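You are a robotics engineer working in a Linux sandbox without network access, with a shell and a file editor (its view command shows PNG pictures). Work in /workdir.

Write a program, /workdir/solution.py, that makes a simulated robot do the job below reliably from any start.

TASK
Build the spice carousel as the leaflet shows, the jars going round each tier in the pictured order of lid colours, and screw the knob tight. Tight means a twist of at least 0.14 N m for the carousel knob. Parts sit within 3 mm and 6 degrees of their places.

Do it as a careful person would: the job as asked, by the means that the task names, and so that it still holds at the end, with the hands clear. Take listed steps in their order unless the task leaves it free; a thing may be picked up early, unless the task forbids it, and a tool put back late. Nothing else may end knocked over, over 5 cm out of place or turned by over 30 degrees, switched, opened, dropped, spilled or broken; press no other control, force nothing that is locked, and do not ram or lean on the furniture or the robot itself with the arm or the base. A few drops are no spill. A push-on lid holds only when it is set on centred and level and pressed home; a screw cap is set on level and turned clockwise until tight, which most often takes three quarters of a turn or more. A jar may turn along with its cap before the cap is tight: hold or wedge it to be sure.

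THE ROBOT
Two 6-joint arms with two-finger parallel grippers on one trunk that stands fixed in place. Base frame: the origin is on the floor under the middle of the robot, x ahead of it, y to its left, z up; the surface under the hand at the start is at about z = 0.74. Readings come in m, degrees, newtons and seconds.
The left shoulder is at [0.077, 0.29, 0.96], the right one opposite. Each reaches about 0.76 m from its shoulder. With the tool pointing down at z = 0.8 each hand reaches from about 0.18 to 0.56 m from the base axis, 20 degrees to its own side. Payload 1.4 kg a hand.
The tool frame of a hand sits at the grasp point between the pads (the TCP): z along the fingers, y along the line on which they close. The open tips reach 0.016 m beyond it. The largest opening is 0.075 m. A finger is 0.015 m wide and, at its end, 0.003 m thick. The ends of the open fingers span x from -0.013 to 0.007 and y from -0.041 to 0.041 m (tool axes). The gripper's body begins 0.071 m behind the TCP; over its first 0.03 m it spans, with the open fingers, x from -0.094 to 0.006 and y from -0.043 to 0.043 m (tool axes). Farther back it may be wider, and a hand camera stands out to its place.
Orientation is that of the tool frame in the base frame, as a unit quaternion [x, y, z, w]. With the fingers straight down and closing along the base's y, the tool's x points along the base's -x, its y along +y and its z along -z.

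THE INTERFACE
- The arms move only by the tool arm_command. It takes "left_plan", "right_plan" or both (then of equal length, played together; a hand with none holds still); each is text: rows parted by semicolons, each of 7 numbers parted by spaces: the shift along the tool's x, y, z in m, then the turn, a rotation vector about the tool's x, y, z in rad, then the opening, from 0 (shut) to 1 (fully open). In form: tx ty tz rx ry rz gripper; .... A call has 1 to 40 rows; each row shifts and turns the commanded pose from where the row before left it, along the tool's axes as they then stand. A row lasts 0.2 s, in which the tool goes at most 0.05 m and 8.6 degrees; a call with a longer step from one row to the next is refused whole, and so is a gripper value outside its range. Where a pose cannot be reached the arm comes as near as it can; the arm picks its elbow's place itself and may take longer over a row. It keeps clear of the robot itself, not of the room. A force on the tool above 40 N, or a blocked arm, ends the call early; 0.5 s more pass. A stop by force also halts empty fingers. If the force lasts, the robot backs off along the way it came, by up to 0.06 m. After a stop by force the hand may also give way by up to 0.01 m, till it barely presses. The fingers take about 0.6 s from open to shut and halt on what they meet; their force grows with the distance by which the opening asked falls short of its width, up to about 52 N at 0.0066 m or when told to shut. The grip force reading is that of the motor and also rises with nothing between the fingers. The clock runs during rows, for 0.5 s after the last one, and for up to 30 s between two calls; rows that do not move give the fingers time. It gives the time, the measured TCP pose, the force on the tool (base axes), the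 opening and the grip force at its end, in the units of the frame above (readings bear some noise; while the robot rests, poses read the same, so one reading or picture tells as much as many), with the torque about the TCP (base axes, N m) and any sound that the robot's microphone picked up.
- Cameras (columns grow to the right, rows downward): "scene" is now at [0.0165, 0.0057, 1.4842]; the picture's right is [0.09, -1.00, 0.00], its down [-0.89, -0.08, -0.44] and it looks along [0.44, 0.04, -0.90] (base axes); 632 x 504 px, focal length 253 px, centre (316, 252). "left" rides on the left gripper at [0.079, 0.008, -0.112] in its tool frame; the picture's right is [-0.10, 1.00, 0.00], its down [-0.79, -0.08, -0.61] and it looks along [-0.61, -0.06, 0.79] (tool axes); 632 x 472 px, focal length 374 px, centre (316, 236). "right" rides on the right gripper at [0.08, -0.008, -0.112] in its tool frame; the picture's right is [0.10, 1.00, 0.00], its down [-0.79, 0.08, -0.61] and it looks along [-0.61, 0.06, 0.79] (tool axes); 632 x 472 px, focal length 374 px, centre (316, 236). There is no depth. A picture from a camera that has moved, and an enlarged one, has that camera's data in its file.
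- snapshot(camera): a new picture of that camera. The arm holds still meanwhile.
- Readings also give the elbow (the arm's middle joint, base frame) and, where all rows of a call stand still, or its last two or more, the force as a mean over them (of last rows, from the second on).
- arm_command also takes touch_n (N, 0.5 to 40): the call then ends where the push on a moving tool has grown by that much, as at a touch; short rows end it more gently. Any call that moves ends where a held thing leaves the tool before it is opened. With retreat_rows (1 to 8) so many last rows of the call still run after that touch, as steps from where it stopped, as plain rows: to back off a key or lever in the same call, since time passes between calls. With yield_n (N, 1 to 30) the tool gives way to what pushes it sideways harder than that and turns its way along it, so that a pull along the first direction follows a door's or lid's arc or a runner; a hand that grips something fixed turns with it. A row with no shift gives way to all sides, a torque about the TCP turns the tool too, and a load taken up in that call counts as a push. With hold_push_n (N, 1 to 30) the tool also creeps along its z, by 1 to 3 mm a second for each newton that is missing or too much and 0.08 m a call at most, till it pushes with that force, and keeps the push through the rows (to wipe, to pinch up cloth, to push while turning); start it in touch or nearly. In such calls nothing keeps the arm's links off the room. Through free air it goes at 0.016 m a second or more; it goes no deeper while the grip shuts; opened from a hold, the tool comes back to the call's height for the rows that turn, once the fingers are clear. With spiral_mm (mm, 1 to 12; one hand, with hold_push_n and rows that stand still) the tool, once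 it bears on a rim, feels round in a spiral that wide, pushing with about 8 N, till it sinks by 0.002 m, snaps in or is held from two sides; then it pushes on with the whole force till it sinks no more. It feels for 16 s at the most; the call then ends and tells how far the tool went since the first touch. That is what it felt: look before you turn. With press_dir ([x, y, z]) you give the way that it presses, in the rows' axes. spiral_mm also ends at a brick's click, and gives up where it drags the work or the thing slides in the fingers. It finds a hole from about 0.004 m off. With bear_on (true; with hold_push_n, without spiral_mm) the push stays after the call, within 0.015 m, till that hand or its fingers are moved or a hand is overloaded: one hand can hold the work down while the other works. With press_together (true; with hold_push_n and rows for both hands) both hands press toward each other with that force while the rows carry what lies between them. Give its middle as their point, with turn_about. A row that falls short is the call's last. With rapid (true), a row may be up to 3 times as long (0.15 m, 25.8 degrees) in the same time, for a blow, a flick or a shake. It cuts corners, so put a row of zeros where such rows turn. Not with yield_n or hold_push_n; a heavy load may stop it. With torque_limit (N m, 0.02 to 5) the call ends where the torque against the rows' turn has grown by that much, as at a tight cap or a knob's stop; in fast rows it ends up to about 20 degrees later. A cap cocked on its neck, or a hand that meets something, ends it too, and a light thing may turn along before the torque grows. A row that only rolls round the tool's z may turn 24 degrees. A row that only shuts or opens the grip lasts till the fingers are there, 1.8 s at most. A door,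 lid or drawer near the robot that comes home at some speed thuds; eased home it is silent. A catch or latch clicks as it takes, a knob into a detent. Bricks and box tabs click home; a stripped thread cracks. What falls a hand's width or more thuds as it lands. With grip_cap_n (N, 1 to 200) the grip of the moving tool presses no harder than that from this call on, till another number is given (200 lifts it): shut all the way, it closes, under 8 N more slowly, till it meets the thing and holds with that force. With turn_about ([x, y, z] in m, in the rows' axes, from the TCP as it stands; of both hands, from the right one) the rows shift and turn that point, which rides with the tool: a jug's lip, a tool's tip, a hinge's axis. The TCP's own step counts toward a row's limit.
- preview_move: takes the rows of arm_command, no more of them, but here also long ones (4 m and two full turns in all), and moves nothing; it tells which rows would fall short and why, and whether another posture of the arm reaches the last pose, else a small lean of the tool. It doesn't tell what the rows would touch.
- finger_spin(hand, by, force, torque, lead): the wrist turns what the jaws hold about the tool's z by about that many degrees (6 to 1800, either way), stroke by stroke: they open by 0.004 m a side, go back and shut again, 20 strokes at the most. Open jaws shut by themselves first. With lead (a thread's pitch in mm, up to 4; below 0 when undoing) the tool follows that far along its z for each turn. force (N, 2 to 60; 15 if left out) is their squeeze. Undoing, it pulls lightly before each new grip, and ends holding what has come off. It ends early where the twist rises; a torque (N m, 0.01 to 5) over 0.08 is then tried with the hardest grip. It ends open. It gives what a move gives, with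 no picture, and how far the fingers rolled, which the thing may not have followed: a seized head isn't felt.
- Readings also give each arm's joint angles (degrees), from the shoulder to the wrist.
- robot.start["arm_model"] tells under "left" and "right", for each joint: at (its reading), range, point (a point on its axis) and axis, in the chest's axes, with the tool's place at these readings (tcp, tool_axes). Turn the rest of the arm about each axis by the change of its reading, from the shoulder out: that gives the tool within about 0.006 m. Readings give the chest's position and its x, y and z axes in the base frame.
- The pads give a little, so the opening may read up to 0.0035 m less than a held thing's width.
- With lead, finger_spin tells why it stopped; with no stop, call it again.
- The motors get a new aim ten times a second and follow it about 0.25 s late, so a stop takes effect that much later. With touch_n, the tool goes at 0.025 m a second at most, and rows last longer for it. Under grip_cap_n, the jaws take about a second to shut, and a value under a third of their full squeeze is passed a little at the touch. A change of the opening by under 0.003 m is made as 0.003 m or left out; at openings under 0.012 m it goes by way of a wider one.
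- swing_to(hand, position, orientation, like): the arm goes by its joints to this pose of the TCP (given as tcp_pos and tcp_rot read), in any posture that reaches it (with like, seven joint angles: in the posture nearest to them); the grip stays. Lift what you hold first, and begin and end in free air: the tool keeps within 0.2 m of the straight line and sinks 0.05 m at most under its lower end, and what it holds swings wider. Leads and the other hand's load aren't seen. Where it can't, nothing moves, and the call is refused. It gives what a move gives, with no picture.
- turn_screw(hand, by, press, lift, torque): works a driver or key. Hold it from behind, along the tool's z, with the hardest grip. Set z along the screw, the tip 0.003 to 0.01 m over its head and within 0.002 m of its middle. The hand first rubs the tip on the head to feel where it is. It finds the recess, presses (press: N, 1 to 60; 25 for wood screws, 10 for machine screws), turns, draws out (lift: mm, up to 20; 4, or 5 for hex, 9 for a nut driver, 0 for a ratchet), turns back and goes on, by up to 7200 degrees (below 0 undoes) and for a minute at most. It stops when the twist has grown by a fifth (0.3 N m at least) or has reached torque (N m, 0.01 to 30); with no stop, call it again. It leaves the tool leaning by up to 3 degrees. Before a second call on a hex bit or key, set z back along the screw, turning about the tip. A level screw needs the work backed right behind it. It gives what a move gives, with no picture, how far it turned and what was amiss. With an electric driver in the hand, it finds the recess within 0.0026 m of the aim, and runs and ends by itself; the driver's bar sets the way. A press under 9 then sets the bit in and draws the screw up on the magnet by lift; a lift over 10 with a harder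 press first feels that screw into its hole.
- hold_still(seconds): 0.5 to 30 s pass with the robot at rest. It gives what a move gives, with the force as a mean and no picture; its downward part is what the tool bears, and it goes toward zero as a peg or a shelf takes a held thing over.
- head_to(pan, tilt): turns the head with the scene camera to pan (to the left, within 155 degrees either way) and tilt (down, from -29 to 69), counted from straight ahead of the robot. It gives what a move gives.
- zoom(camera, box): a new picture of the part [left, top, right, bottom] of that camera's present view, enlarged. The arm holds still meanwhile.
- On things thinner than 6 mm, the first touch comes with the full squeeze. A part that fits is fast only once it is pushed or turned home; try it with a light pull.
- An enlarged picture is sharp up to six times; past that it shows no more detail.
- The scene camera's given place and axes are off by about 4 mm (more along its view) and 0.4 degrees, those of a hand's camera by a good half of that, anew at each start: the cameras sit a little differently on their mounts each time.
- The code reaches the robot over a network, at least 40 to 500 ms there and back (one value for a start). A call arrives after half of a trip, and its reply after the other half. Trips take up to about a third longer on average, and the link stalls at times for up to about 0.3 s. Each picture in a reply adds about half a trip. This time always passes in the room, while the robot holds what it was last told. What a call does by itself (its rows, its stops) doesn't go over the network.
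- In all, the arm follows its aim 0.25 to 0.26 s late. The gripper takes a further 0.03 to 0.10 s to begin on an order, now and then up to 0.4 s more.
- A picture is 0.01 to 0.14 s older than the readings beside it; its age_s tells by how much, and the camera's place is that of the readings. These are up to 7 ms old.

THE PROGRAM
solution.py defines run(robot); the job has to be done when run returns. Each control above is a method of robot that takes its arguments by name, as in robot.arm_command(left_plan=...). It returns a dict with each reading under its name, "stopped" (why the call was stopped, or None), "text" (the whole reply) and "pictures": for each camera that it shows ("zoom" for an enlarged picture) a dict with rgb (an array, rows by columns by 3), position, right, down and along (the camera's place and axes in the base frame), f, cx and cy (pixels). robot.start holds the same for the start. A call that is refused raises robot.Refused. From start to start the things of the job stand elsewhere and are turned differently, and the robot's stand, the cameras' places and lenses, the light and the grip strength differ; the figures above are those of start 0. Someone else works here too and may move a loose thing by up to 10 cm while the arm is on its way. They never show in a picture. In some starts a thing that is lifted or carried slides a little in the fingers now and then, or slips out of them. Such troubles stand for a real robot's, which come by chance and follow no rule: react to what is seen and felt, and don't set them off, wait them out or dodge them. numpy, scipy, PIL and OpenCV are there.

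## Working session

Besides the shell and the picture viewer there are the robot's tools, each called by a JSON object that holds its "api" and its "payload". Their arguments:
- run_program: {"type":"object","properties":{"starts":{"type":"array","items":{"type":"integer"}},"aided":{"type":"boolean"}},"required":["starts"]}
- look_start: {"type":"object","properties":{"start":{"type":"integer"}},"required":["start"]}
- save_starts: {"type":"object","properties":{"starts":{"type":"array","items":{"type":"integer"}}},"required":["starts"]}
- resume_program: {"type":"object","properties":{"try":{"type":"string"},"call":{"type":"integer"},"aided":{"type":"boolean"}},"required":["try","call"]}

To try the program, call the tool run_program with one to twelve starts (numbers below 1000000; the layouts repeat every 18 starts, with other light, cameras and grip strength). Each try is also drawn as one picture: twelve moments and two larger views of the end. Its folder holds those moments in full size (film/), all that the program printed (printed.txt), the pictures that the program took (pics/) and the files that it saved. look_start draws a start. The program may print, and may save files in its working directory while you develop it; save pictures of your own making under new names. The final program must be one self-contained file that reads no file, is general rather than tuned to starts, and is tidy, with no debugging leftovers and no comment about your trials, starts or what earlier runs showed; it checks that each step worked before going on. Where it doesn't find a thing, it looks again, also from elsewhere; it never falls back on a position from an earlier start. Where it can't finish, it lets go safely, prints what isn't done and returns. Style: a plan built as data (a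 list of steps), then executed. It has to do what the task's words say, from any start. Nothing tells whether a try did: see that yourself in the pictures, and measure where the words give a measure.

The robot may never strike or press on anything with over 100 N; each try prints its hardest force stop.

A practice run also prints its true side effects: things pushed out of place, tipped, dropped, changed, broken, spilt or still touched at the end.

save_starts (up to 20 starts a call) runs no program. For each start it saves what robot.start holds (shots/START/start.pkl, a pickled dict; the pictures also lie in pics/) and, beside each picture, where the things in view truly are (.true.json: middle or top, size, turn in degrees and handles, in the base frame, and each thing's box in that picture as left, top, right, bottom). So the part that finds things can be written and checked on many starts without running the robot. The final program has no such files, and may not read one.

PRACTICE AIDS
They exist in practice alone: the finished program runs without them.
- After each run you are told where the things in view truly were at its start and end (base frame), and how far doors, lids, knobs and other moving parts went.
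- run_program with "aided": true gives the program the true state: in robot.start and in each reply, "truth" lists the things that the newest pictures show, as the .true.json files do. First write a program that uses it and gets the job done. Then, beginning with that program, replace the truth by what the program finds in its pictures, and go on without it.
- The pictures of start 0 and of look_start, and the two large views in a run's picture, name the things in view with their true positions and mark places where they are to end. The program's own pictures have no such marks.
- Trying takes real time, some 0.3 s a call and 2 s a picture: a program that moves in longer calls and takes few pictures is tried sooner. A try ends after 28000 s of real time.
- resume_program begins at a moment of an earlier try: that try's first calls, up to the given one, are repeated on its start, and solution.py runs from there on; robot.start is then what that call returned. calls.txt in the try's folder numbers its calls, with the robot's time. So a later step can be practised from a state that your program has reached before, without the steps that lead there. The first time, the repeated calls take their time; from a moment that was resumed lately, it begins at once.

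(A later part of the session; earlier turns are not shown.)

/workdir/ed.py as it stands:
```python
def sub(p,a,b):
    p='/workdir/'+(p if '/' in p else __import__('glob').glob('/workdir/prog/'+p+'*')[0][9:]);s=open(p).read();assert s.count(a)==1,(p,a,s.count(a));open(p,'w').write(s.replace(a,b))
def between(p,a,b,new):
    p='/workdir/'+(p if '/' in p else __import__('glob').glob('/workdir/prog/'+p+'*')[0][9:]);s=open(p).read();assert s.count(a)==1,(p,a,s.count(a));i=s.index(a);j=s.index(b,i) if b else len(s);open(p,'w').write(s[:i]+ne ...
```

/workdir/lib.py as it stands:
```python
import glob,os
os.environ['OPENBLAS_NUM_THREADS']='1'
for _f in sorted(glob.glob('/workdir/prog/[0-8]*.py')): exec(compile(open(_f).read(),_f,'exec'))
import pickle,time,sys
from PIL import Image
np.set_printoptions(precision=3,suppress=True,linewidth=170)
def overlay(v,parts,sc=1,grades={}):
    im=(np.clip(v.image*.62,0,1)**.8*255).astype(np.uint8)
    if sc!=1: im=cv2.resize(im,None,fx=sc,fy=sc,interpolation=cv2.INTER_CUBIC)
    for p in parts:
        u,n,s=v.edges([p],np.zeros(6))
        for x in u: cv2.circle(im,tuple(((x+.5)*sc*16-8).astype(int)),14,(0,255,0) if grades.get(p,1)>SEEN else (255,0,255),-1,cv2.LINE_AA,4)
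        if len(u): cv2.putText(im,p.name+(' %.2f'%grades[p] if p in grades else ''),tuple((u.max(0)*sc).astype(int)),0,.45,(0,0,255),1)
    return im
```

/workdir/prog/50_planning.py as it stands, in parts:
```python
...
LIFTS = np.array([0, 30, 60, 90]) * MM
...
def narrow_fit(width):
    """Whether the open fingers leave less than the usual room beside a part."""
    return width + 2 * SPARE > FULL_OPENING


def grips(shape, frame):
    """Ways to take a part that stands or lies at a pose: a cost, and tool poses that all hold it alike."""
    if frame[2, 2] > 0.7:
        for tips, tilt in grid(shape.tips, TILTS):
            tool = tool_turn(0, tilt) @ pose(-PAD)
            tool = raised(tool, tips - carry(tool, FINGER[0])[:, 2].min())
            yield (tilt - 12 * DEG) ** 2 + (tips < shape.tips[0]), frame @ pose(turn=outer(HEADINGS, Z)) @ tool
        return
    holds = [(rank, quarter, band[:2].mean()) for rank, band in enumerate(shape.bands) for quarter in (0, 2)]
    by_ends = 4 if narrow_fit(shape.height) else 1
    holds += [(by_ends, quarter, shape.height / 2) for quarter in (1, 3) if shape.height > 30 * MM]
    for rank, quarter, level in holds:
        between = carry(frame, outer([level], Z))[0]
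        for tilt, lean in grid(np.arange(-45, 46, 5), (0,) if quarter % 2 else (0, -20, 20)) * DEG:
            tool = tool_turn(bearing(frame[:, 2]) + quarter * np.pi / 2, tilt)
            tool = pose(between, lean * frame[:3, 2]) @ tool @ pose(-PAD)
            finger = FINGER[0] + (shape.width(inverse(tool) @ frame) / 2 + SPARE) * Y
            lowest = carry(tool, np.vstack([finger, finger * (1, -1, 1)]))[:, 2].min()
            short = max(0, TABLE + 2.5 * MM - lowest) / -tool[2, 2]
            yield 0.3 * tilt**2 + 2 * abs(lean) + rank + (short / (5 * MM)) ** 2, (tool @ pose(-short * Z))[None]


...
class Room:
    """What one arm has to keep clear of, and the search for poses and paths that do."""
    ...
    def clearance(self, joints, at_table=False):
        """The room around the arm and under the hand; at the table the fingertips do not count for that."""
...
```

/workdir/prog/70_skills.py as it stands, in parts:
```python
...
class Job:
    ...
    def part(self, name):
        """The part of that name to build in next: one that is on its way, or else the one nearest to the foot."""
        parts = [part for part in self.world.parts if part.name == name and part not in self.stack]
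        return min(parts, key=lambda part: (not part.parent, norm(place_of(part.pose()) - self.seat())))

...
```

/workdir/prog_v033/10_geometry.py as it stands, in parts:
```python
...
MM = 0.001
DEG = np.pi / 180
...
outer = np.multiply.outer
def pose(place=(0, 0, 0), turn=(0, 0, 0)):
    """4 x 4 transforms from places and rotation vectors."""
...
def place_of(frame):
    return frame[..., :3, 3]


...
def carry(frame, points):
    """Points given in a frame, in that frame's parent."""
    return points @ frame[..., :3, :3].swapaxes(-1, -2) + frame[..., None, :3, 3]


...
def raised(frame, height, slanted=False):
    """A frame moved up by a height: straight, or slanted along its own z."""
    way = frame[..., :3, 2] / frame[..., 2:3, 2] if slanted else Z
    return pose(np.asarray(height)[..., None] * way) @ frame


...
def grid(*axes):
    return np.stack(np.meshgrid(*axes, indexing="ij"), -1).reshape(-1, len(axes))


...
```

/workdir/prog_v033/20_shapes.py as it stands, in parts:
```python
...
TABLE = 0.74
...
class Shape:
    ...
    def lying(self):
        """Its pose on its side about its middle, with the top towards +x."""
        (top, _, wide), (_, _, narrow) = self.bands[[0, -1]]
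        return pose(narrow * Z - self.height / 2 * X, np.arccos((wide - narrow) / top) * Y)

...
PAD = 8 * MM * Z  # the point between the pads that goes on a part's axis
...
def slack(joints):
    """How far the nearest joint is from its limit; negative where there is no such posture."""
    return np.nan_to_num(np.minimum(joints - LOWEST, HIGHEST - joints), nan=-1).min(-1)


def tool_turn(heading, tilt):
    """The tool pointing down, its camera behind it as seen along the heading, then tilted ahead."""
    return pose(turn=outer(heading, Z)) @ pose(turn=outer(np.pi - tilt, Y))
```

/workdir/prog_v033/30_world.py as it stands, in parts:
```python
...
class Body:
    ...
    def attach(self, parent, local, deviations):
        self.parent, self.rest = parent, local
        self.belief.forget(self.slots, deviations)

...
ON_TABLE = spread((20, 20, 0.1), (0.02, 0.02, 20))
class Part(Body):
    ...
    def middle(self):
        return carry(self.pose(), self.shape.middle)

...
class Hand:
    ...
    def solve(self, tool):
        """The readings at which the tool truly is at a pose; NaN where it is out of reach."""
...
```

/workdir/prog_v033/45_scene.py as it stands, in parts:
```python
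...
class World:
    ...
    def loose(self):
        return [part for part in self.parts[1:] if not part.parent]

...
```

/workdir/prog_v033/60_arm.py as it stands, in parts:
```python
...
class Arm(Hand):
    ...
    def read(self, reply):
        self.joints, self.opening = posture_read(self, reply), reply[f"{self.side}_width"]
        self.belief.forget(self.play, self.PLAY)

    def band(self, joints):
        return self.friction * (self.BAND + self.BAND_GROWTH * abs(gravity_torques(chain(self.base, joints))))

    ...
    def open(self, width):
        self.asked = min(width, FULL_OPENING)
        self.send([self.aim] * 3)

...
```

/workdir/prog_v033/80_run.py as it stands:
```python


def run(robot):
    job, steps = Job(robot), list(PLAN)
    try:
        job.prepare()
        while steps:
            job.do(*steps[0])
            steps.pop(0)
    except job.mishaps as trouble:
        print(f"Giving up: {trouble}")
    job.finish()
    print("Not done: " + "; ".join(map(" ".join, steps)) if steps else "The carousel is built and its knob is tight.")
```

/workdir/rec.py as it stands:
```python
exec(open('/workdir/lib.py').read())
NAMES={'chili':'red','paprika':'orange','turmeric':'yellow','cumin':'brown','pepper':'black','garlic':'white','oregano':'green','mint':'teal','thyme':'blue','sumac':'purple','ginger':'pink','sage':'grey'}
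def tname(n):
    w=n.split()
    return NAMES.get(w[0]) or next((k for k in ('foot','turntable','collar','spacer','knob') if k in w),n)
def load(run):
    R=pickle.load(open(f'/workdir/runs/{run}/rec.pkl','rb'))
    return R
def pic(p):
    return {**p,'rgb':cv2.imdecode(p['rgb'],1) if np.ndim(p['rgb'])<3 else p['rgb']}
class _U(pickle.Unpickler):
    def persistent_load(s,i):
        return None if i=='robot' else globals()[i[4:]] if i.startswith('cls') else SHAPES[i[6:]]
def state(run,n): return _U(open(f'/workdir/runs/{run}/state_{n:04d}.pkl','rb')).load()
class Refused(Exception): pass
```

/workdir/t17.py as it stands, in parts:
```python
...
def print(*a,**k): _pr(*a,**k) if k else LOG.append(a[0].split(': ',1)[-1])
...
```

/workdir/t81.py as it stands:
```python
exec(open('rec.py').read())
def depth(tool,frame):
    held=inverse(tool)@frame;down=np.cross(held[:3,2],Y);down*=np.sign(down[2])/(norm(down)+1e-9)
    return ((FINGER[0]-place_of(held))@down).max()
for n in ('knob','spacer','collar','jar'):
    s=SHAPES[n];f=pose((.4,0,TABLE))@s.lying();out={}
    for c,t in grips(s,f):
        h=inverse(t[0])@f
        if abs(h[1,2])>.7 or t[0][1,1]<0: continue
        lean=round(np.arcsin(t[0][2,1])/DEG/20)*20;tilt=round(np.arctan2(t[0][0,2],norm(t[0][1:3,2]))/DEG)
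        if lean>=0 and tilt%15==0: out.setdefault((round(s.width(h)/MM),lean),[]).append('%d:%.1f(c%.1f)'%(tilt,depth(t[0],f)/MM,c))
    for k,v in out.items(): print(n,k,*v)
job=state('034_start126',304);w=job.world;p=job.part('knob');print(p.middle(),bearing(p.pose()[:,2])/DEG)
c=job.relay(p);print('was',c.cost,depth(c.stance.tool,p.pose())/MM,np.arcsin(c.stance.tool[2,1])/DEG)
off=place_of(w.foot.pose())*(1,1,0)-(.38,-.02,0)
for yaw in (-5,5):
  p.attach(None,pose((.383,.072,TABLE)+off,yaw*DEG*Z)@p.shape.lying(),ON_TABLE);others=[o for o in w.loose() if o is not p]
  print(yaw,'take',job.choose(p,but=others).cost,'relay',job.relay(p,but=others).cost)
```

```bash
cd /workdir && python3 - <<'EOF'
from ed import *
sub('50','''    holds = [(rank, quarter, band[:2].mean()) for rank, band in enumerate(shape.bands) for quarter in (0, 2)]
    by_ends = 4 if narrow_fit(shape.height) else 1
    holds += [(by_ends, quarter, shape.height / 2) for quarter in (1, 3) if shape.height > 30 * MM]
    for rank, quarter, level in holds:
        between = carry(frame, outer([level], Z))[0]
        for tilt, lean in grid(np.arange(-45, 46, 5), (0,) if quarter % 2 else (0, -20, 20)) * DEG:
''','''    # The hand leans less on a thin band, so that both fingertips still get well past its axis.
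    holds = [(rank, quarter, (bottom + top) / 2, (0, -20, 20) if radius > 15 * MM else (0, -10, 10))
             for rank, (bottom, top, radius) in enumerate(shape.bands) for quarter in (0, 2)]
    by_ends = 4 if narrow_fit(shape.height) else 1
    holds += [(by_ends, quarter, shape.height / 2, (0,)) for quarter in (1, 3) if shape.height > 30 * MM]
    for rank, quarter, level, leans in holds:
        between = carry(frame, outer([level], Z))[0]
        for tilt, lean in grid(np.arange(-45, 46, 5), leans) * DEG:
''')
EOF
sed -i 's|/DEG/20)\*20|/DEG/10)*10|' t81.py; python3 t81.py | grep "10)\|was"; cat > t82.py <<'EOF'
exec(open('rec.py').read())
job=state('034_start126',304);w=job.world;p=job.part('knob');off=place_of(w.foot.pose())*(1,1,0)-(.38,-.02,0)
p.attach(None,pose((.383,.072,TABLE)+off,5*DEG*Z)@p.shape.lying(),ON_TABLE);others=[o for o in w.loose() if o is not p];f=p.pose()
for a in job.arms:
  room=Room(w,a,(.058,.074),but=[p,*others])
  for q in (1,3):
    row=[]
    for tilt in (range(-45,-9,5) if q==1 else range(35,61,5)):
        t=pose(p.middle()[0])@tool_turn(5*DEG+q*np.pi/2,tilt*DEG)@pose(-PAD);J=a.solve(raised(t[None],LIFTS[:2],True))
        row.append('%d:s%.0f c%s'%(tilt,slack(J).min()/DEG,(np.array(room.clearance(J[0],True))/MM).round().astype(int) if slack(J).min()>-.9 else ''))
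    print(a.side,q,*row)
EOF
python3 t82.py
```

```text
knob (24, 10) -45:7.2(c4.0) -30:7.3(c2.7) -15:7.4(c1.9) 0:7.5(c1.4) 15:5.7(c1.8) 30:5.9(c2.3) 45:6.0(c2.9)
spacer (24, 10) -45:5.5(c3.9) -30:5.5(c2.3) -15:5.5(c1.3) 0:5.5(c0.6) 15:5.5(c1.1) 30:5.5(c1.7) 45:5.5(c2.6)
collar (28, 10) -45:7.1(c2.5) -30:7.1(c1.4) -15:7.1(c0.7) 0:7.1(c0.4) 15:7.1(c0.6) 30:7.1(c1.0) 45:7.1(c1.5)
was 6.035434864826611 5.645047302972363 -9.92084317497708
left 1 -45:s2 c[10 -3] -40:s2 c[10  7] -35:s1 c[ 9 17] -30:s0 c[ 8 27] -25:s-0 c[ 8 37] -20:s-2 c[ 7 47] -15:s-3 c[ 7 54] -10:s-4 c[ 2 59]
left 3 35:s57 c[-1 53] 40:s52 c[-3 40] 45:s47 c[-3 27] 50:s41 c[ 3 13] 55:s36 c[4 0] 60:s30 c[  4 -13]
right 1 -45:s-57 c -40:s-57 c -35:s-57 c -30:s-57 c -25:s-57 c -20:s-57 c -15:s-57 c -10:s-57 c
right 3 35:s-57 c 40:s-57 c 45:s-57 c 50:s-57 c 55:s-57 c 60:s-57 c
```

```bash
cd /workdir && ls && wc -l prog/* && grep -n "arange(-45" prog/50_planning.py && cat build.sh && diff -r prog prog_v033
```

```text
__pycache__
build.sh
dev
ed.py
exp
layouts.pkl
lib.py
mont.py
pics
prog
prog_v017
prog_v022
prog_v025
prog_v026
prog_v027
prog_v033
rec.py
runs
shots
solution.py
solution_v027.py
solution_v033.py
src
start0
t1.py
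t10.py
t11.py
t12.py
t13.py
t14.py
t15.py
t16.py
t17.py
t2.py
t20.py
t21.py
t22.py
t23.py
t24.py
t25.py
t26.py
t27.py
t28.py
t29.py
t3.py
t30.py
t31.py
t32.py
t33.py
t34.py
t35.py
t36.py
t37.py
t38.py
t39.py
t4.py
t40.py
t41.py
t42.py
t43.py
t44.py
t45.py
t46.py
t5.py
t50.py
t51.py
t52.py
t53.py
t54.py
t55.py
t56.py
t57.py
t58.py
t6.py
t60.py
t61.py
t62.py
t63.py
t64.py
t65.py
t66.py
t67.py
t68.py
t69.py
t7.py
t70.py
t71.py
t72.py
t73.py
t74.py
t75.py
t76.py
t77.py
t78.py
t79.py
t8.py
t80.py
t81.py
t82.py
t9.py
   38 prog/00_head.py
  149 prog/10_geometry.py
  210 prog/20_shapes.py
  210 prog/30_world.py
  287 prog/40_vision.py
  162 prog/45_scene.py
  141 prog/50_planning.py
  170 prog/60_arm.py
  629 prog/70_skills.py
   13 prog/80_run.py
 2009 total
44:        for tilt, lean in grid(np.arange(-45, 46, 5), leans) * DEG:
#!/bin/bash
# build.sh [final | experiment-file]
cd /workdir
if [ "$1" = final ]; then cat prog/[0-8]*.py > solution.py; else cat prog/[0-8]*.py dev/spy.py $1 > solution.py; fi
python3 -m py_compile solution.py
diff -r prog/50_planning.py prog_v033/50_planning.py
37,39c37
<     # The hand leans less on a thin band, so that both fingertips still get well past its axis.
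<     holds = [(rank, quarter, (bottom + top) / 2, (0, -20, 20) if radius > 15 * MM else (0, -10, 10))
<              for rank, (bottom, top, radius) in enumerate(shape.bands) for quarter in (0, 2)]
---
>     holds = [(rank, quarter, band[:2].mean()) for rank, band in enumerate(shape.bands) for quarter in (0, 2)]
41,42c39,40
<     holds += [(by_ends, quarter, shape.height / 2, (0,)) for quarter in (1, 3) if shape.height > 30 * MM]
<     for rank, quarter, level, leans in holds:
---
>     holds += [(by_ends, quarter, shape.height / 2) for quarter in (1, 3) if shape.height > 30 * MM]
>     for rank, quarter, level in holds:
44c42
<         for tilt, lean in grid(np.arange(-45, 46, 5), leans) * DEG:
---
>         for tilt, lean in grid(np.arange(-45, 46, 5), (0,) if quarter % 2 else (0, -20, 20)) * DEG:
```

```bash
cd /workdir && cat prog/50_planning.py && cat t81.py && cat t17.py
```

```text
# ---------------------------------------------------------------------------- planning

class Trouble(Exception):
    """A step did not go as it should."""


class Tight(Trouble):
    """A turn has met the torque that was to end it; its argument is the clockwise torque that remains."""


LIMIT_SLACK = 4 * DEG
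TILTS = np.arange(-35, 66, 5) * DEG
HEADINGS = np.arange(0, 360, 10) * DEG
LIFTS = np.array([0, 30, 60, 90]) * MM
SPARE = 8 * MM  # room beside a part for each finger as it comes
LOOSE = 4 * MM  # the same as it lets go

# One way for a hand to be at a part: the tool's pose, and how high and which way it can rise from there.
Stance = namedtuple("Stance", "cost tool lift slanted")
NO_STANCE = Stance(np.inf, None, 0, False)


def narrow_fit(width):
    """Whether the open fingers leave less than the usual room beside a part."""
    return width + 2 * SPARE > FULL_OPENING


def grips(shape, frame):
    """Ways to take a part that stands or lies at a pose: a cost, and tool poses that all hold it alike."""
    if frame[2, 2] > 0.7:
        for tips, tilt in grid(shape.tips, TILTS):
            tool = tool_turn(0, tilt) @ pose(-PAD)
            tool = raised(tool, tips - carry(tool, FINGER[0])[:, 2].min())
            yield (tilt - 12 * DEG) ** 2 + (tips < shape.tips[0]), frame @ pose(turn=outer(HEADINGS, Z)) @ tool
        return
    # The hand leans less on a thin band, so that both fingertips still get well past its axis.
    holds = [(rank, quarter, (bottom + top) / 2, (0, -20, 20) if radius > 15 * MM else (0, -10, 10))
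             for rank, (bottom, top, radius) in enumerate(shape.bands) for quarter in (0, 2)]
    by_ends = 4 if narrow_fit(shape.height) else 1
    holds += [(by_ends, quarter, shape.height / 2, (0,)) for quarter in (1, 3) if shape.height > 30 * MM]
    for rank, quarter, level, leans in holds:
        between = carry(frame, outer([level], Z))[0]
        for tilt, lean in grid(np.arange(-45, 46, 5), leans) * DEG:
            tool = tool_turn(bearing(frame[:, 2]) + quarter * np.pi / 2, tilt)
            tool = pose(between, lean * frame[:3, 2]) @ tool @ pose(-PAD)
            finger = FINGER[0] + (shape.width(inverse(tool) @ frame) / 2 + SPARE) * Y
            lowest = carry(tool, np.vstack([finger, finger * (1, -1, 1)]))[:, 2].min()
            short = max(0, TABLE + 2.5 * MM - lowest) / -tool[2, 2]
            yield 0.3 * tilt**2 + 2 * abs(lean) + rank + (short / (5 * MM)) ** 2, (tool @ pose(-short * Z))[None]


def parting(shape, held):
    """The opening at which the fingers let go of a held part and can rise past it."""
    return max(shape.width(held), shape.grip) + 2 * LOOSE


def holding_tools(held, place, headings=HEADINGS, lean=0):
    """The tool's poses, for some headings, that have a held part at a place, leaning by an angle."""
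    down = tool_turn(0, 0)
    axis = (down @ held)[:3, 2]
    side = np.cross(axis, Z)
    righting = pose(turn=side / (norm(side) + 1e-12) * (np.arccos(axis[2].clip(-1, 1)) - lean))
    tools = pose(turn=outer(headings, Z)) @ righting @ down
    return pose(place - place_of(tools @ held)) @ tools


def heading_of(tool):
    return bearing(tool[:, 1]) - np.pi / 2


class Room:
    """What one arm has to keep clear of, and the search for poses and paths that do."""

    def __init__(self, world, hand, opening, load=None, but=(), extra=()):
        self.world, self.hand = world, hand
        self.skin = self.gripper = hand.skin(opening)
        if load:
            self.skin = np.vstack([self.skin, carry(load.local(), load.shape.skin)])
        self.rods = np.vstack([world.rods(but=[load, *but]).rows, PLINTHS.rows, *extra])
        self.blocks = [PLATE, *world.leaflet]

    def distance(self, points):
        """From each point to the nearest thing but the table, up to 0.1 m."""
        ends, reach = self.rods[:, :6].reshape(-1, 2, 3), self.rods[:, 6:] + 0.1
        near = ((ends.min(1) - reach < points.max(0)) & (ends.max(1) + reach > points.min(0))).all(1)
        gaps = [solid.distance(points) for solid in [Rods(self.rods[near]), *self.blocks]]
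        right, left = self.world.sides
        return np.min(gaps + [points[:, 1] - right, left - points[:, 1]], 0).clip(max=0.1)

    def clearance(self, joints, at_table=False):
        """The room around the arm and under the hand; at the table the fingertips do not count for that."""
        frames = self.hand.frames(joints)
        skin, places = carry(frames[6], self.skin), place_of(frames)
        limbs = np.vstack([np.linspace(places[2], places[3], 5), np.linspace(places[3], places[4], 3),
                           carry(frames[3], WRIST_MOTOR)])
        around = min(self.distance(skin).min(), self.distance(limbs).min() - 0.06,
                     self.hand.keep_out(joints, self.gripper)[0] + 3 * MM)
        return around, skin[self.skin[:, 2] < (-40 * MM if at_table else 1), 2].min() - TABLE

    def stance(self, tools, lifts=LIFTS, needed=2, slanted=False):
        """The best of some tool poses, each reached down through the first lifts at least."""
        joints = self.hand.solve(raised(tools[:, None], lifts, slanted))
        slacks = np.minimum.accumulate(slack(joints), 1)
        costs = np.exp(-slacks / (6 * DEG)) + 0.15 * np.arange(len(lifts))[::-1] + 0.05 * joints[:, :1, 5] ** 2
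        costs += self.world.random.uniform(0, self.world.unrest, (len(tools), 1))
        costs[~(slacks > LIMIT_SLACK)] = costs[:, :needed - 1] = np.inf
        best = NO_STANCE
        for i in np.argsort(costs.min(1)):
            gap, crowding = np.inf, 0
            for k, posture in enumerate(joints[i]):
                if costs[i, k:].min() + crowding >= best.cost:
                    break
                gap = min(gap, *self.clearance(posture, at_table=True))
                crowding = 4 * np.exp(-gap / (5 * MM)) if gap > 2 * MM else np.inf
                if costs[i, k] + crowding < best.cost:
                    best = Stance(costs[i, k] + crowding, tools[i], lifts[k], slanted)
        return best

    def path(self, goal):
        """Postures from here to a goal: the straight way in the joints, bulged as little as will do.

        If it can, the hand passes above the height of the loose parts, as these may be moved meanwhile.
        """
        shares = (1 - np.cos(np.linspace(0, np.pi, 41))) / 2
        straight = self.hand.joints + outer(shares, goal - self.hand.joints)
        ends = np.array([self.clearance(joints) for joints in straight[[0, -1]]]) - 3 * MM
        bulges = self.world.random.normal((0, -12, -6, 0, 0, 0), (10, 14, 16, 10, 5, 5), (200, 6)) * DEG
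        bulges[:, 3] -= bulges[:, 1] + bulges[:, 2]
        bulges = np.vstack([np.zeros(6), bulges[np.argsort(norm(bulges, axis=1))]])
        order = np.argsort(np.arange(len(shares)) % 5 != 2, kind="stable")
        for margins, slopes in (((25, 85), (0.2, 0.5)), ((15, 75), (0.1, 0.3)), ((10, 15), (0.05, 0.1))):
            for bulge in bulges:
                path = straight + outer(np.sqrt(np.sin(np.pi * shares).clip(0)), bulge)
                path[1:-1] = path[1:-1].clip(LOWEST + LIMIT_SLACK, HIGHEST - LIMIT_SLACK)
                places = place_of(self.hand.frames(path)[:, 6])
                away = norm(places[:, None] - places[[0, -1]], axis=2)
                wanted = np.minimum((ends + outer(away, slopes)).min(1), np.array(margins) * MM)
                if all((self.clearance(path[i]) > wanted[i]).all() for i in order):
                    return path
        raise Trouble("there is no clear way for the arm")
exec(open('rec.py').read())
def depth(tool,frame):
    held=inverse(tool)@frame;down=np.cross(held[:3,2],Y);down*=np.sign(down[2])/(norm(down)+1e-9)
    return ((FINGER[0]-place_of(held))@down).max()
for n in ('knob','spacer','collar','jar'):
    s=SHAPES[n];f=pose((.4,0,TABLE))@s.lying();out={}
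    for c,t in grips(s,f):
        h=inverse(t[0])@f
        if abs(h[1,2])>.7 or t[0][1,1]<0: continue
        lean=round(np.arcsin(t[0][2,1])/DEG/10)*10;tilt=round(np.arctan2(t[0][0,2],norm(t[0][1:3,2]))/DEG)
        if lean>=0 and tilt%15==0: out.setdefault((round(s.width(h)/MM),lean),[]).append('%d:%.1f(c%.1f)'%(tilt,depth(t[0],f)/MM,c))
    for k,v in out.items(): print(n,k,*v)
job=state('034_start126',304);w=job.world;p=job.part('knob');print(p.middle(),bearing(p.pose()[:,2])/DEG)
c=job.relay(p);print('was',c.cost,depth(c.stance.tool,p.pose())/MM,np.arcsin(c.stance.tool[2,1])/DEG)
off=place_of(w.foot.pose())*(1,1,0)-(.38,-.02,0)
for yaw in (-5,5):
  p.attach(None,pose((.383,.072,TABLE)+off,yaw*DEG*Z)@p.shape.lying(),ON_TABLE);others=[o for o in w.loose() if o is not p]
  print(yaw,'take',job.choose(p,but=others).cost,'relay',job.relay(p,but=others).cost)
exec(open('rec.py').read())
L=pickle.load(open('layouts.pkl','rb'))
class FakeRobot: Refused=KeyError;start=pickle.load(open('shots/0/start.pkl','rb'))
def make(k,seed=0):
    job=Job(FakeRobot);w=job.world;R=w.random=np.random.default_rng(seed*100+k);w.leaflet=[Block(L[k]['leaflet'])]
    F=[T for n,T in L[k]['parts']];names=[n for n,T in L[k]['parts']]
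    lay=[carry(T,SHAPES['knob'].middle)[0]*(1,1,0)+TABLE*Z if n=='knob' else place_of(T) for n,T in zip(names,F)]
    small=[i for i,n in enumerate(names) if n not in('foot','turntable')]
    for _ in range(999):
        perm=dict(zip(small,R.permutation(small) if seed>=100 else small))
        for i,(p,n) in enumerate(zip(w.parts,names)):
            assert p.name==n
            turn=R.uniform(0,7) if seed>=100 else bearing(F[i][:,2] if n=='knob' else F[i][:,0])
            p.attach(None,pose(lay[perm.get(i,i)],turn*Z)@(p.shape.lying() if n=='knob' else pose()),ON_TABLE);p.known=True
        kn=job.part('knob')
        if seed<100 or w.rods(but=[kn]).distance(kn.rods().skin()).min()>.015: break
    for a in job.arms:
        a.joints=a.parked
        if seed: w.belief.mean[a.offsets]=R.normal(0,a.OFFSETS*(.4,.4,.4,1,.8,1));w.belief.mean[a.stand[:2]]=R.normal(0,.005,2)+(4.5*MM*w.belief.mean[a.offsets[3]]/DEG,0)
    places=np.array(lay);tk=w.rods().skin()[:,1];w.sides=min(tk.min()-.06,-ROOM),max(tk.max()+.06,ROOM)
    job.spots=grid(np.arange(max(.26,places[:,0].min()), places[:, 0].max(), 0.03),np.arange(places[:, 1].min(), places[:, 1].max(), 0.03), (TABLE,))
    return job
LOG=[]
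def go(a,goal):
    t=time.time();path=Room(a.world,a,max(a.opening,a.asked),a.load).path(goal);a.joints=goal
    if time.time()-t>3: LOG.append('path %.0fs'%(time.time()-t))
Arm.travel=go
def _follow(a,path,*x,**k):
    if k.get('torque_limit'):
        kn=S['job'].stack[-1];LOG.append('%s stroke %d slack %.0f tilt %.0f'%(a.side[0],len(path)*10-10,slack(path).min()/DEG,np.arcsin(-a.pose()[2,0])/DEG)) if not S.get('t') and (len(path)<13 or slack(path).min()<8*DEG) else 0
        S['t']=1;kn.rest=pose(.172*Z);raise Tight(1)
    a.joints=path[-1]
Arm.follow=_follow
_sp=Job.spin
def sp(j,t,a): LOG.append("spin %.0f"%(a/DEG));_sp(j,t,a)
Job.spin=sp
Arm.settle=lambda a,tool,*x,**k:setattr(a,'joints',a.posture(tool))
def _open(a,w): a.asked=a.opening=w
Arm.open=_open
def _close(j,a,p,w): a.asked=0;a.opening=w
Job.close_on=_close
Arm.shut=Arm.anchor=lambda *a:0
Job.look=lambda j,a,seek=False:{p:1 for p in j.world.parts}
Job.close_up=lambda *a:None
Job.survey=lambda *a:{}
World.check=lambda w,*a:{p:1 for p in w.parts}
S={};_t=Job.grasp
def tk(j,p,a,st):
    if st.cost>float(os.environ.get('TH',2.2)) or p.name!=S['name']: LOG.append('%s %s %.1f t%.0f h%.0f l%.0f'%(p.name,a.side[0],st.cost,np.arcsin(-st.tool[2,0])/DEG,heading_of(st.tool)/DEG,st.lift/MM))
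    _t(j,p,a,st)
Job.grasp=tk
_p=Job.put_down
def pd(j,a,*x):
    p=a.load;_p(j,a,*x);LOG.append('put %s %s'%('standing' if p.upright() else 'lying',place_of(p.pose())[:2].round(2)))
Job.put_down=pd
ATTEMPTS=3
_pr=print
def print(*a,**k): _pr(*a,**k) if k else LOG.append(a[0].split(': ',1)[-1])
def play(k,seed,upto=99,show=True):
    S.clear();job=S['job']=make(k,seed);t0=time.time();out=[]
    for action,name in PLAN[:upto]:
        LOG.clear();S['name']=name;t=time.time();was=place_of(job.part(name).pose())[:2] if action in('thread','load') else ''
        try: job.do(action,name)
        except Trouble as e: out.append('FAILED %s %s %s'%(name,was,LOG[:5]));break
        if LOG or time.time()-t>15: out.append('%s %s %.0fs: '%(name,was,time.time()-t)+', '.join(LOG))
    if show: print(k,seed,'%.0fs'%(time.time()-t0),*out,sep=' | ',flush=True)
    return job
if __name__=='__main__':
  for seed in map(int,sys.argv[1].split(',')):
    for k in map(int,sys.argv[2:]): play(k,seed)
```

```bash
cd /workdir && cat prog/00_head.py prog/70_skills.py prog/80_run.py | head -420
```

```text
"""Build the spice carousel of the leaflet.

The scene camera finds the parts. Each later picture refines one joint estimate of the parts'
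poses, the cameras' mounts and the arms' own errors, by fitting the parts' outlines to its edges.
Every grip is chosen against a model of all that stands around, and every step is looked at
before the next one begins. Lengths are in metres and angles in radians, unless noted.
"""
from collections import namedtuple
from functools import partial
from itertools import islice

import cv2
import numpy as np
from scipy.linalg import block_diag
from scipy.ndimage import maximum_filter
from scipy.optimize import linear_sum_assignment
from scipy.spatial import ConvexHull
from scipy.spatial.transform import Rotation

# The jars are named by their lids, and go round each tier clockwise as seen from above.
LOWER = ("white", "black", "brown", "yellow", "orange", "red")
UPPER = ("grey", "pink", "purple", "blue", "teal", "green")

PLAN = [
    ("take_stock", "parts"),
    ("make_room", "carousel"),
    ("thread", "collar"),
    ("thread", "turntable"),
    *[("load", lid) for lid in LOWER],
    ("inspect", "lower tier"),
    ("thread", "spacer"),
    ("thread", "turntable"),
    ("thread", "collar"),
    ("thread", "knob"),
    ("tighten", "knob"),
    *[("load", lid) for lid in UPPER],
    ("inspect", "upper tier"),
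]


# ---------------------------------------------------------------------------- doing the job

GRIP_FORCE = 30
EMPTY = 12 * MM  # a shut hand that reads less holds nothing
TIGHT = 0.22  # N m, safely above the 0.14 asked for
FIRM = 0.18  # N m; a stop that leaves less counts 1 instead of 3, as the joints' friction can set one off, too
PROOF = 6  # what the stops in a row must add up to while the knob stands still
MOST_STROKES = 90
IN_HAND = spread((1.5, 0.5, 1.5), (1, 3, 1))
CREEP = spread((1.5, 0.1, 1.5), (0.3, 2, 0.3))  # in the fingers, from one look to the next
ATTEMPTS = 8
EASY = 2  # the cost up to which a stance leaves good room
MOST_SPIN = 80 * DEG  # of a tier, in one go

HEAD_POSES = [(0, 60), (6, 55), (-6, 65)]  # pan and tilt in degrees
# Where the hand cameras look from (x, y to the own side, z, heading to the own side, tilt).
LOOKOUTS = [(0.36, 0.3, 1.03, 0, 15), (0.27, 0.12, 1.02, -140, 0), (0.27, 0.3, 0.98, -100, -15),
            (0.36, 0.08, 1.05, -20, 10), (0.3, 0.35, 1.02, 40, 0), (0.46, 0.3, 1.05, -10, 25)]

Choice = namedtuple("Choice", "cost arm stance")


class Job:
    def __init__(self, robot):
        self.robot, self.world = robot, World()
        self.arms = self.world.hands = [Arm(robot, self.world, side) for side in SIDES]
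        self.scene = self.whole = self.spots = None
        self.mishaps = Trouble, robot.Refused, np.linalg.LinAlgError
        self.stack, self.first_ring = [], {}
        self.goals = {}  # for each part that has been on its way, where it belongs

    # ------------------------------------------------------------------------ looking

    def prepare(self):
        """Clear the view, seek the parts and learn both arms' errors."""
        for arm in self.arms:
            arm.follow(np.array([arm.joints, np.r_[arm.joints[0], arm.parked[1:]], arm.parked]), 0.03)
            arm.anchor(arm.parked)
        if not any(self.overview(pan, tilt) for pan, tilt in HEAD_POSES):
            raise Trouble("the leaflet and the foot were not found")
        for arm in self.arms:
            for lookout in LOOKOUTS[:2]:
                self.look_from(arm, lookout)
        self.world.belief.pin(self.scene.slots)

    def overview(self, pan, tilt):
        """Turn the head and seek everything from there. Returns whether the leaflet and the foot were found."""
        self.robot.head_to(pan=pan, tilt=tilt)
        picture = self.robot.snapshot(camera="scene")["pictures"]["scene"]
        self.scene = Body(self.world.belief, None, camera_pose(picture), spread((3, 0, 4), 0.3))
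        self.whole = View(self.world, self.scene, picture)
        score, frame = self.close_up(grid((0.5, 0.92), (-0.3, 0.3), (TABLE, TABLE + 0.2))).leaflet()
        if score > 0.5:
            self.world.leaflet = [LEAFLET.moved(frame)]
        panorama = self.panorama()
        panorama.calibrate(Marks(self.world.belief, None, PLATE_EDGE))
        self.survey(panorama)
        return bool(self.world.leaflet) and self.world.foot.known

    def zoom(self, left, top, width, height):
        box = [float(x) for x in (left, top, left + width, top + height)]
        return self.robot.zoom(camera="scene", box=box)["pictures"]["zoom"]

    def panorama(self):
        """The whole workspace at four times the scene camera's scale."""
        height, width = np.array(self.whole.image.shape[:2]) // 4
        top = round(self.whole.project(grid(WORKSPACE[0], (0,), (TABLE,)))[:, 1].mean()) - height
        tiles = [[self.zoom(i * width, top + j * height, width, height) for i in range(4)] for j in range(2)]
        rgb = np.vstack([np.hstack([tile["rgb"] for tile in row]) for row in tiles])
        return View(self.world, self.scene, {**tiles[0][0], "rgb": rgb})

    def close_up(self, points):
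        """The scene camera's view of some points and what lies around them."""
        full = np.array(self.whole.image.shape[1::-1])
        pixels = self.whole.project(points)
        size = full * np.clip(((np.ptp(pixels, axis=0) + 20) / full).max(), 1 / 6, 1)
        corner = ((pixels.min(0) + pixels.max(0) - size) / 2).clip(0, full - size)
        return View(self.world, self.scene, self.zoom(*corner, *size))

    def survey(self, view):
        """Update the belief from a view, and seek the missing parts in it."""
        grades = self.world.check(view)
        self.world.search(view)
        return grades

    def look(self, arm, seek=False):
        if arm.load:
            arm.load.loosen(CREEP)
        view = View(self.world, arm.camera, self.robot.snapshot(camera=arm.side)["pictures"][arm.side])
        if arm.opening > FULL_OPENING - MM:
            view.calibrate(arm.fingers)
        grades = self.world.check_from_hand(view)
        if seek:
            self.world.search(view)
        return grades

    def look_from(self, arm, lookout):
        x, y, z, heading, tilt = self.world.random.normal(lookout, self.world.unrest * np.array([0.03, 0.05, 0, 15, 5]))
        self.give_way(arm)
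        tool = pose((x, y * arm.sign, z)) @ tool_turn(heading * arm.sign * DEG, tilt * DEG)
        goal = arm.solve(tool).clip(LOWEST + LIMIT_SLACK, HIGHEST - LIMIT_SLACK)
        if min(Room(self.world, arm, FULL_OPENING).clearance(goal)) > 0.02:
            arm.travel(goal)
            self.look(arm, seek=True)

    def give_way(self, arm=None):
        """Park the arms, all but one."""
        for other in self.arms:
            if other is not arm and abs(other.joints - other.parked).max() > 5 * DEG:
                other.rise()
                other.travel(other.parked)

    def find_all(self):
        """Seek the missing parts: from above, at their goals, and then with each hand's camera."""
        if self.world.missing():
            self.give_way()
            self.survey(self.panorama())
        for part in self.world.missing():
            if part in self.goals:
                self.seen_at(part, self.goals[part])
        for arm in self.arms:
            for lookout in LOOKOUTS[1:]:
                if self.world.missing() and not arm.load:
                    self.look_from(arm, lookout)
        self.world.bar = 0.75 * self.world.bar if self.world.missing() else WORTH
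        if self.world.missing():
            raise Trouble("not found: " + ", ".join(part.name for part in self.world.missing()))
        self.world.widen(0.02)

    def shown(self, part):
        return self.world.check(self.close_up(part.rods().skin())).get(part, 0) > SEEN

    def seen_at(self, part, goal, arm=None):
        """Whether a hand's camera or the scene camera shows a part at a goal; if not, it is missing."""
        part.attach(*goal)
        part.known = True
        if arm and (self.look(arm).get(part, 0) > SEEN or self.shown(part)):
            return True
        self.give_way()
        if not self.shown(part):
            self.lose(part)
        return part.known

    def lose(self, part):
        if part.parent in self.arms:
            part.parent.load = None
        if part in self.stack:
            self.stack.remove(part)
        part.attach(None, part.pose(), ON_TABLE)
        part.known = False

    def holds(self, arm):
        """Whether a hand's opening and its camera tell that the load is where it is believed to be."""
        return arm.opening > arm.load.width() - 6 * MM and self.look(arm).get(arm.load, 1) > LOST

    def check_load(self, arm):
        if not self.holds(arm):
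            raise Trouble(f"the {arm.load.name} part is not in the hand as it should be")

    def home_in(self, arm, target, point, tolerance, helped=False):
        """Look and settle until a point of the tool's frame is where the target pose puts it."""
        for _ in range(7):
            self.check_load(arm) if arm.load else self.look(arm)
            if helped:
                self.world.check(self.close_up(np.vstack([part.rods().skin() for part in (self.world.foot, arm.load)])))
            miss = carry(arm.pose(), point()) - carry(target(), point())
            if norm(miss * (1, 1, 0.5)) < tolerance:
                return
            arm.settle(target())
            tolerance *= 1.15
        raise Trouble("the hand does not come to its place")

    # ------------------------------------------------------------------------ choosing

    def choose(self, part, give=None, frame=None, but=(), extra=()):
        """The best arm and stance to take a part, so that give(arm, held) has a stance to let go of it.

        For looking ahead, the part may be thought at another pose, with some parts gone and extra rods there.
        """
        frame = part.pose() if frame is None else frame
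        offers = [(cost + norm((place_of(frame) - place_of(arm.base))[:2]) ** 2, arm, tools, False)
                  for cost, tools in grips(part.shape, frame) for arm in self.arms]
        by_plate = PLATE.distance(raised(frame, 0.07)[None, :3, 3])[0] < 0.06
        by_foot = not part.parent and norm(carry(frame, part.shape.middle) - place_of(self.world.foot.pose())) < 0.125
        slants = [(cost + 0.5, arm, tools, True) for cost, arm, tools, _ in offers if by_plate or by_foot]
        best = Choice(np.inf, None, None)
        for cost, arm, tools, slanted in sorted(offers + slants, key=lambda offer: offer[0]):
            if cost < best.cost and slack(arm.solve(tools)).max() > LIMIT_SLACK:
                width = part.shape.width(inverse(tools[0]) @ frame)
                room = Room(self.world, arm, (width, width + 2 * SPARE), but=[part, *but], extra=extra)
                take = room.stance(tools, slanted=slanted)
                cost += take.cost
                if give and cost < best.cost:
                    cost += give(arm, inverse(take.tool) @ frame).cost
                best = Choice(cost, arm, take) if cost < best.cost else best
        return best

    def relay(self, part, but=()):
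        """The best way to take a part so that it can be put on the table again."""
        return self.choose(part, partial(self.on_table, part), but=but)

    def later_cost(self, part, frame):
        """How hard it will be to take a part at a pose once the carousel has grown until that part's turn."""
        height = 105 if part.name in (*LOWER, "spacer", "turntable") else 195
        carousel = rod(85, 0, height, place_of(self.world.foot.pose()))
        return self.choose(part, frame=frame, but=self.world.loose(), extra=[carousel]).cost

    def in_the_way(self, part):
        """The loose part that most hinders the taking of a part."""
        others = [other for other in self.world.loose() if other is not part]
        _, arm, stance = self.relay(part, but=others)
        if not arm or not others:
            self.lose(part)
            raise Trouble(f"there is no grip on the {part.name} part")
        skin = carry(stance.tool, arm.skin(part.shape.width(inverse(stance.tool) @ part.pose()) + 2 * SPARE))
        return min(others, key=lambda other: other.rods().distance(skin).min())

    def seat(self, part=None):
        """The place on the post where the next part comes to rest."""
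        height = FOOT_TOP + sum(below.shape.height for below in self.stack if below.name != "knob")
        return place_of(self.world.foot.pose()) + (THREAD_START if part and part.name == "knob" else height) * Z

    def post_top(self):
        return place_of(self.world.foot.pose()) + POST_TOP * Z

    def on_post(self, part, arm, held):
        """The stance in which a hand lets go of a part on the post: as low as the post lets it come."""
        seat, top = self.seat(part), self.post_top()
        skin = carry(inverse(held), arm.skin(part.shape.width(held)))
        over = skin[norm(skin[:, :2], axis=1) < 11 * MM, 2]
        drop = max(0, top[2] + 8 * MM - over.min(initial=1) - seat[2])
        if drop > max(0, top[2] - seat[2] - 15 * MM) or abs(held[1, 2]) > 0.7:
            return NO_STANCE
        room = Room(self.world, arm, parting(part.shape, held), but=[part, self.world.foot, *self.stack[-1:]])
        lifts = np.linspace(0, max(top[2] + 25 * MM - seat[2] - drop, part.shape.height + 5 * MM - skin[:, 2].min()), 4)
        stance = room.stance(holding_tools(held, seat + drop * Z), lifts, len(lifts))
        return stance._replace(cost=stance.cost + 2 * drop)

    def table_stances(self, part, arm, held):
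        """Stances in which a hand puts a part on free spots, the handiest first: standing, and then lying."""
        room = Room(self.world, arm, parting(part.shape, held), but=[part])
        free = Rods(room.rods).distance(self.spots + 0.015 * Z) - part.shape.radius
        reach = norm((self.spots - place_of(arm.base))[:, :2], axis=1)
        spots = []
        for i in np.argsort(0.3 * abs(reach - 0.34) + 0.1 * abs(self.spots[:, 1]) - np.minimum(free, 0.1)):
            if free[i] > 0.02 and reach[i] < 0.55 and all(norm(self.spots[i] - spot) > 0.05 for spot in spots):
                spots.append(self.spots[i])
        lying = part.shape.lying() if len(part.shape.bands) else None
        ways = [(0, spot, HEADINGS, 0) for spot in spots[:8] if abs(held[1, 2]) < 0.7]
        ways += [(2, spot + lying[2, 3] * Z, headings, np.arccos(lying[2, 2]))
                 for spot in spots[:4] if lying is not None for headings in np.split(HEADINGS, 9)]
        for cost, *way in ways:
            stance = room.stance(holding_tools(held, *way))
            if stance.cost < EASY:
                yield stance._replace(cost=cost + stance.cost)

    def on_table(self, part, arm, held):
        return next(self.table_stances(part, arm, held), NO_STANCE)

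    def stroke(self, knob):
        """The arm that turns the knob best, and its tool's poses about the foot through one clockwise stroke."""
        offers, foot = [], pose(place_of(self.world.foot.pose()))
        for cost, tools in grips(knob.shape, pose(self.seat() + 2 * MM * Z)):
            for arm in self.arms:
                slacks = slack(arm.solve(raised(tools[:, None], LIFTS[:3]))).min(1)
                for first, count in grid(range(len(tools)), (5, 9, 13)):
                    steps = first - np.arange(count)
                    strain = 3 * np.exp(-slacks[steps].min() / (4 * DEG))
                    offers.append((cost + strain - 0.1 * count, arm, inverse(foot) @ tools[steps]))
        return min(offers, key=lambda offer: offer[0])[1:]

    def in_ring(self, jar, ring, arm, held):
        """The stance in which a hand lets go of a jar in the ring at a place."""
        return Room(self.world, arm, parting(jar.shape, held), but=[jar]).stance(holding_tools(held, ring))

    def nearest_arm(self, part):
        return min(self.arms, key=lambda arm: norm(place_of(part.pose()) - place_of(arm.base)))

    def ring_cost(self, jar, ring):
        """How hard it is for the arm next to a jar to set it in the ring at a place."""
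        holds = [inverse(tools[0]) for _, tools in islice(grips(jar.shape, pose()), 7, len(TILTS), 2)]
        return min(self.in_ring(jar, ring, self.nearest_arm(jar), held).cost for held in holds)

    def ring(self, lid):
        """The top turntable, and the place on it for a lid colour."""
        tier = [part for part in self.stack if part.name == "turntable"][-1]
        lids, spots = LOWER if lid in LOWER else UPPER, RINGS + RING_FLOOR * Z
        if tier not in self.first_ring:
            jars, rings = [self.part(name) for name in lids], carry(tier.pose(), spots)
            places = np.array([place_of(jar.pose()) for jar in jars])
            costs = [norm(places - np.roll(rings, -k, 0), axis=1).sum() + self.ring_cost(jars[0], ring) / 2
                     for k, ring in enumerate(rings)]
            self.first_ring[tier] = np.argmin(costs)
        return tier, spots[(self.first_ring[tier] + lids.index(lid)) % 6]

    def part(self, name):
        """The part of that name to build in next: one that is on its way, or else the one nearest to the foot."""
        parts = [part for part in self.world.parts if part.name == name and part not in self.stack]
        return min(parts, key=lambda part: (not part.parent, norm(place_of(part.pose()) - self.seat())))

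    # ------------------------------------------------------------------------ handling

    def fetch(self, part, give):
        """Get a part into a hand that has a stance to give it, by way of the table if need be."""
        for _ in range(8):
            if part.parent:
                arm, stance = part.parent, give(part.parent, part.local())
                if stance.tool is not None:
                    return arm, stance
                self.put_down(arm, lambda frame: self.choose(part, give, frame).cost)
            choice = self.choose(part, give)
            if choice.cost > 2 * EASY:
                relay = self.relay(part)
                choice = relay if relay.cost + 2 * EASY < choice.cost else choice
            if choice.arm:
                self.take(part, choice.arm, choice.stance)
            else:
                self.set_aside(self.in_the_way(part), place_of(part.pose()))
        raise Trouble(f"no grip brings the {part.name} part to its place")

    def set_aside(self, part, away_from):
        """Move a part to a spot where it is easy to take later on."""
        _, arm, stance = self.relay(part)
        if not arm:
            raise Trouble(f"the {part.name} part cannot be set aside")

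        def hardship(frame):
            return self.later_cost(part, frame) + EASY * (norm(place_of(frame) - away_from) < 0.17)

        self.take(part, arm, stance)
        self.put_down(arm, hardship)

    def take(self, part, arm, stance):
        """Lift a part; what comes up wrongly is set back."""
        self.grasp(part, arm, stance)
        tool = arm.pose()
        arm.rise()
        if not self.holds(arm):
            if arm.opening > EMPTY:
                arm.dive(tool, stance.slanted)
                arm.open(arm.opening + 2 * LOOSE)
            self.lose(part)
            raise Trouble(f"the {part.name} part did not come up as it should")

    def grasp(self, part, arm, stance):
        planned = part.pose()
        width = part.shape.width(inverse(stance.tool) @ planned)

        def target(height=0):
            shift = inverse(planned) @ part.pose()
            if not part.known or norm(place_of(shift)) > 8 * MM or norm(turn_of(shift)) > 10 * DEG:
                raise Trouble(f"the {part.name} part has been moved")
            return raised(part.pose() @ inverse(planned) @ stance.tool, height, stance.slanted)

        self.give_way(arm)
        arm.asked = min(width + 2 * SPARE, FULL_OPENING)
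        arm.travel(arm.posture(target(stance.lift)))
        part.loosen(spread((2, 2, 0), (0, 0, 0 if part.upright() else 3)))
        self.look(arm)
        self.survey(self.close_up(place_of(planned) + 0.16 * circle(4)))
        room = Room(self.world, arm, (width, arm.asked), but=[part])
        way = arm.posture(target(np.linspace(0, stance.lift, 4)))
        if self.world.missing() or min(min(room.clearance(joints, at_table=True)) for joints in way) < -MM:
            raise Trouble(f"things around the {part.name} part have been moved")
        if narrow_fit(width):  # line the fingers up above the part first
            arm.dive(target(LIFTS[1]), stance.slanted)
            self.home_in(arm, partial(target, LIFTS[1]), lambda: PAD[None], 1.3 * MM)
            arm.settle(target(), rows=32, free=False)
        else:
            arm.dive(raised(target(), MM), stance.slanted)
        self.home_in(arm, target, lambda: PAD[None], 2.2 * MM)
        part.apt_to_lie = True
        self.close_on(arm, part, width)
        held = inverse(arm.pose()) @ part.pose()
        part.attach(arm, pose(-carry(held, part.shape.middle)[0] * Y) @ held, IN_HAND)
        arm.load = part

    def close_on(self, arm, part, width):
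        arm.shut(GRIP_FORCE)
        if not -3.5 * MM < arm.opening - width < 2 * MM:
```

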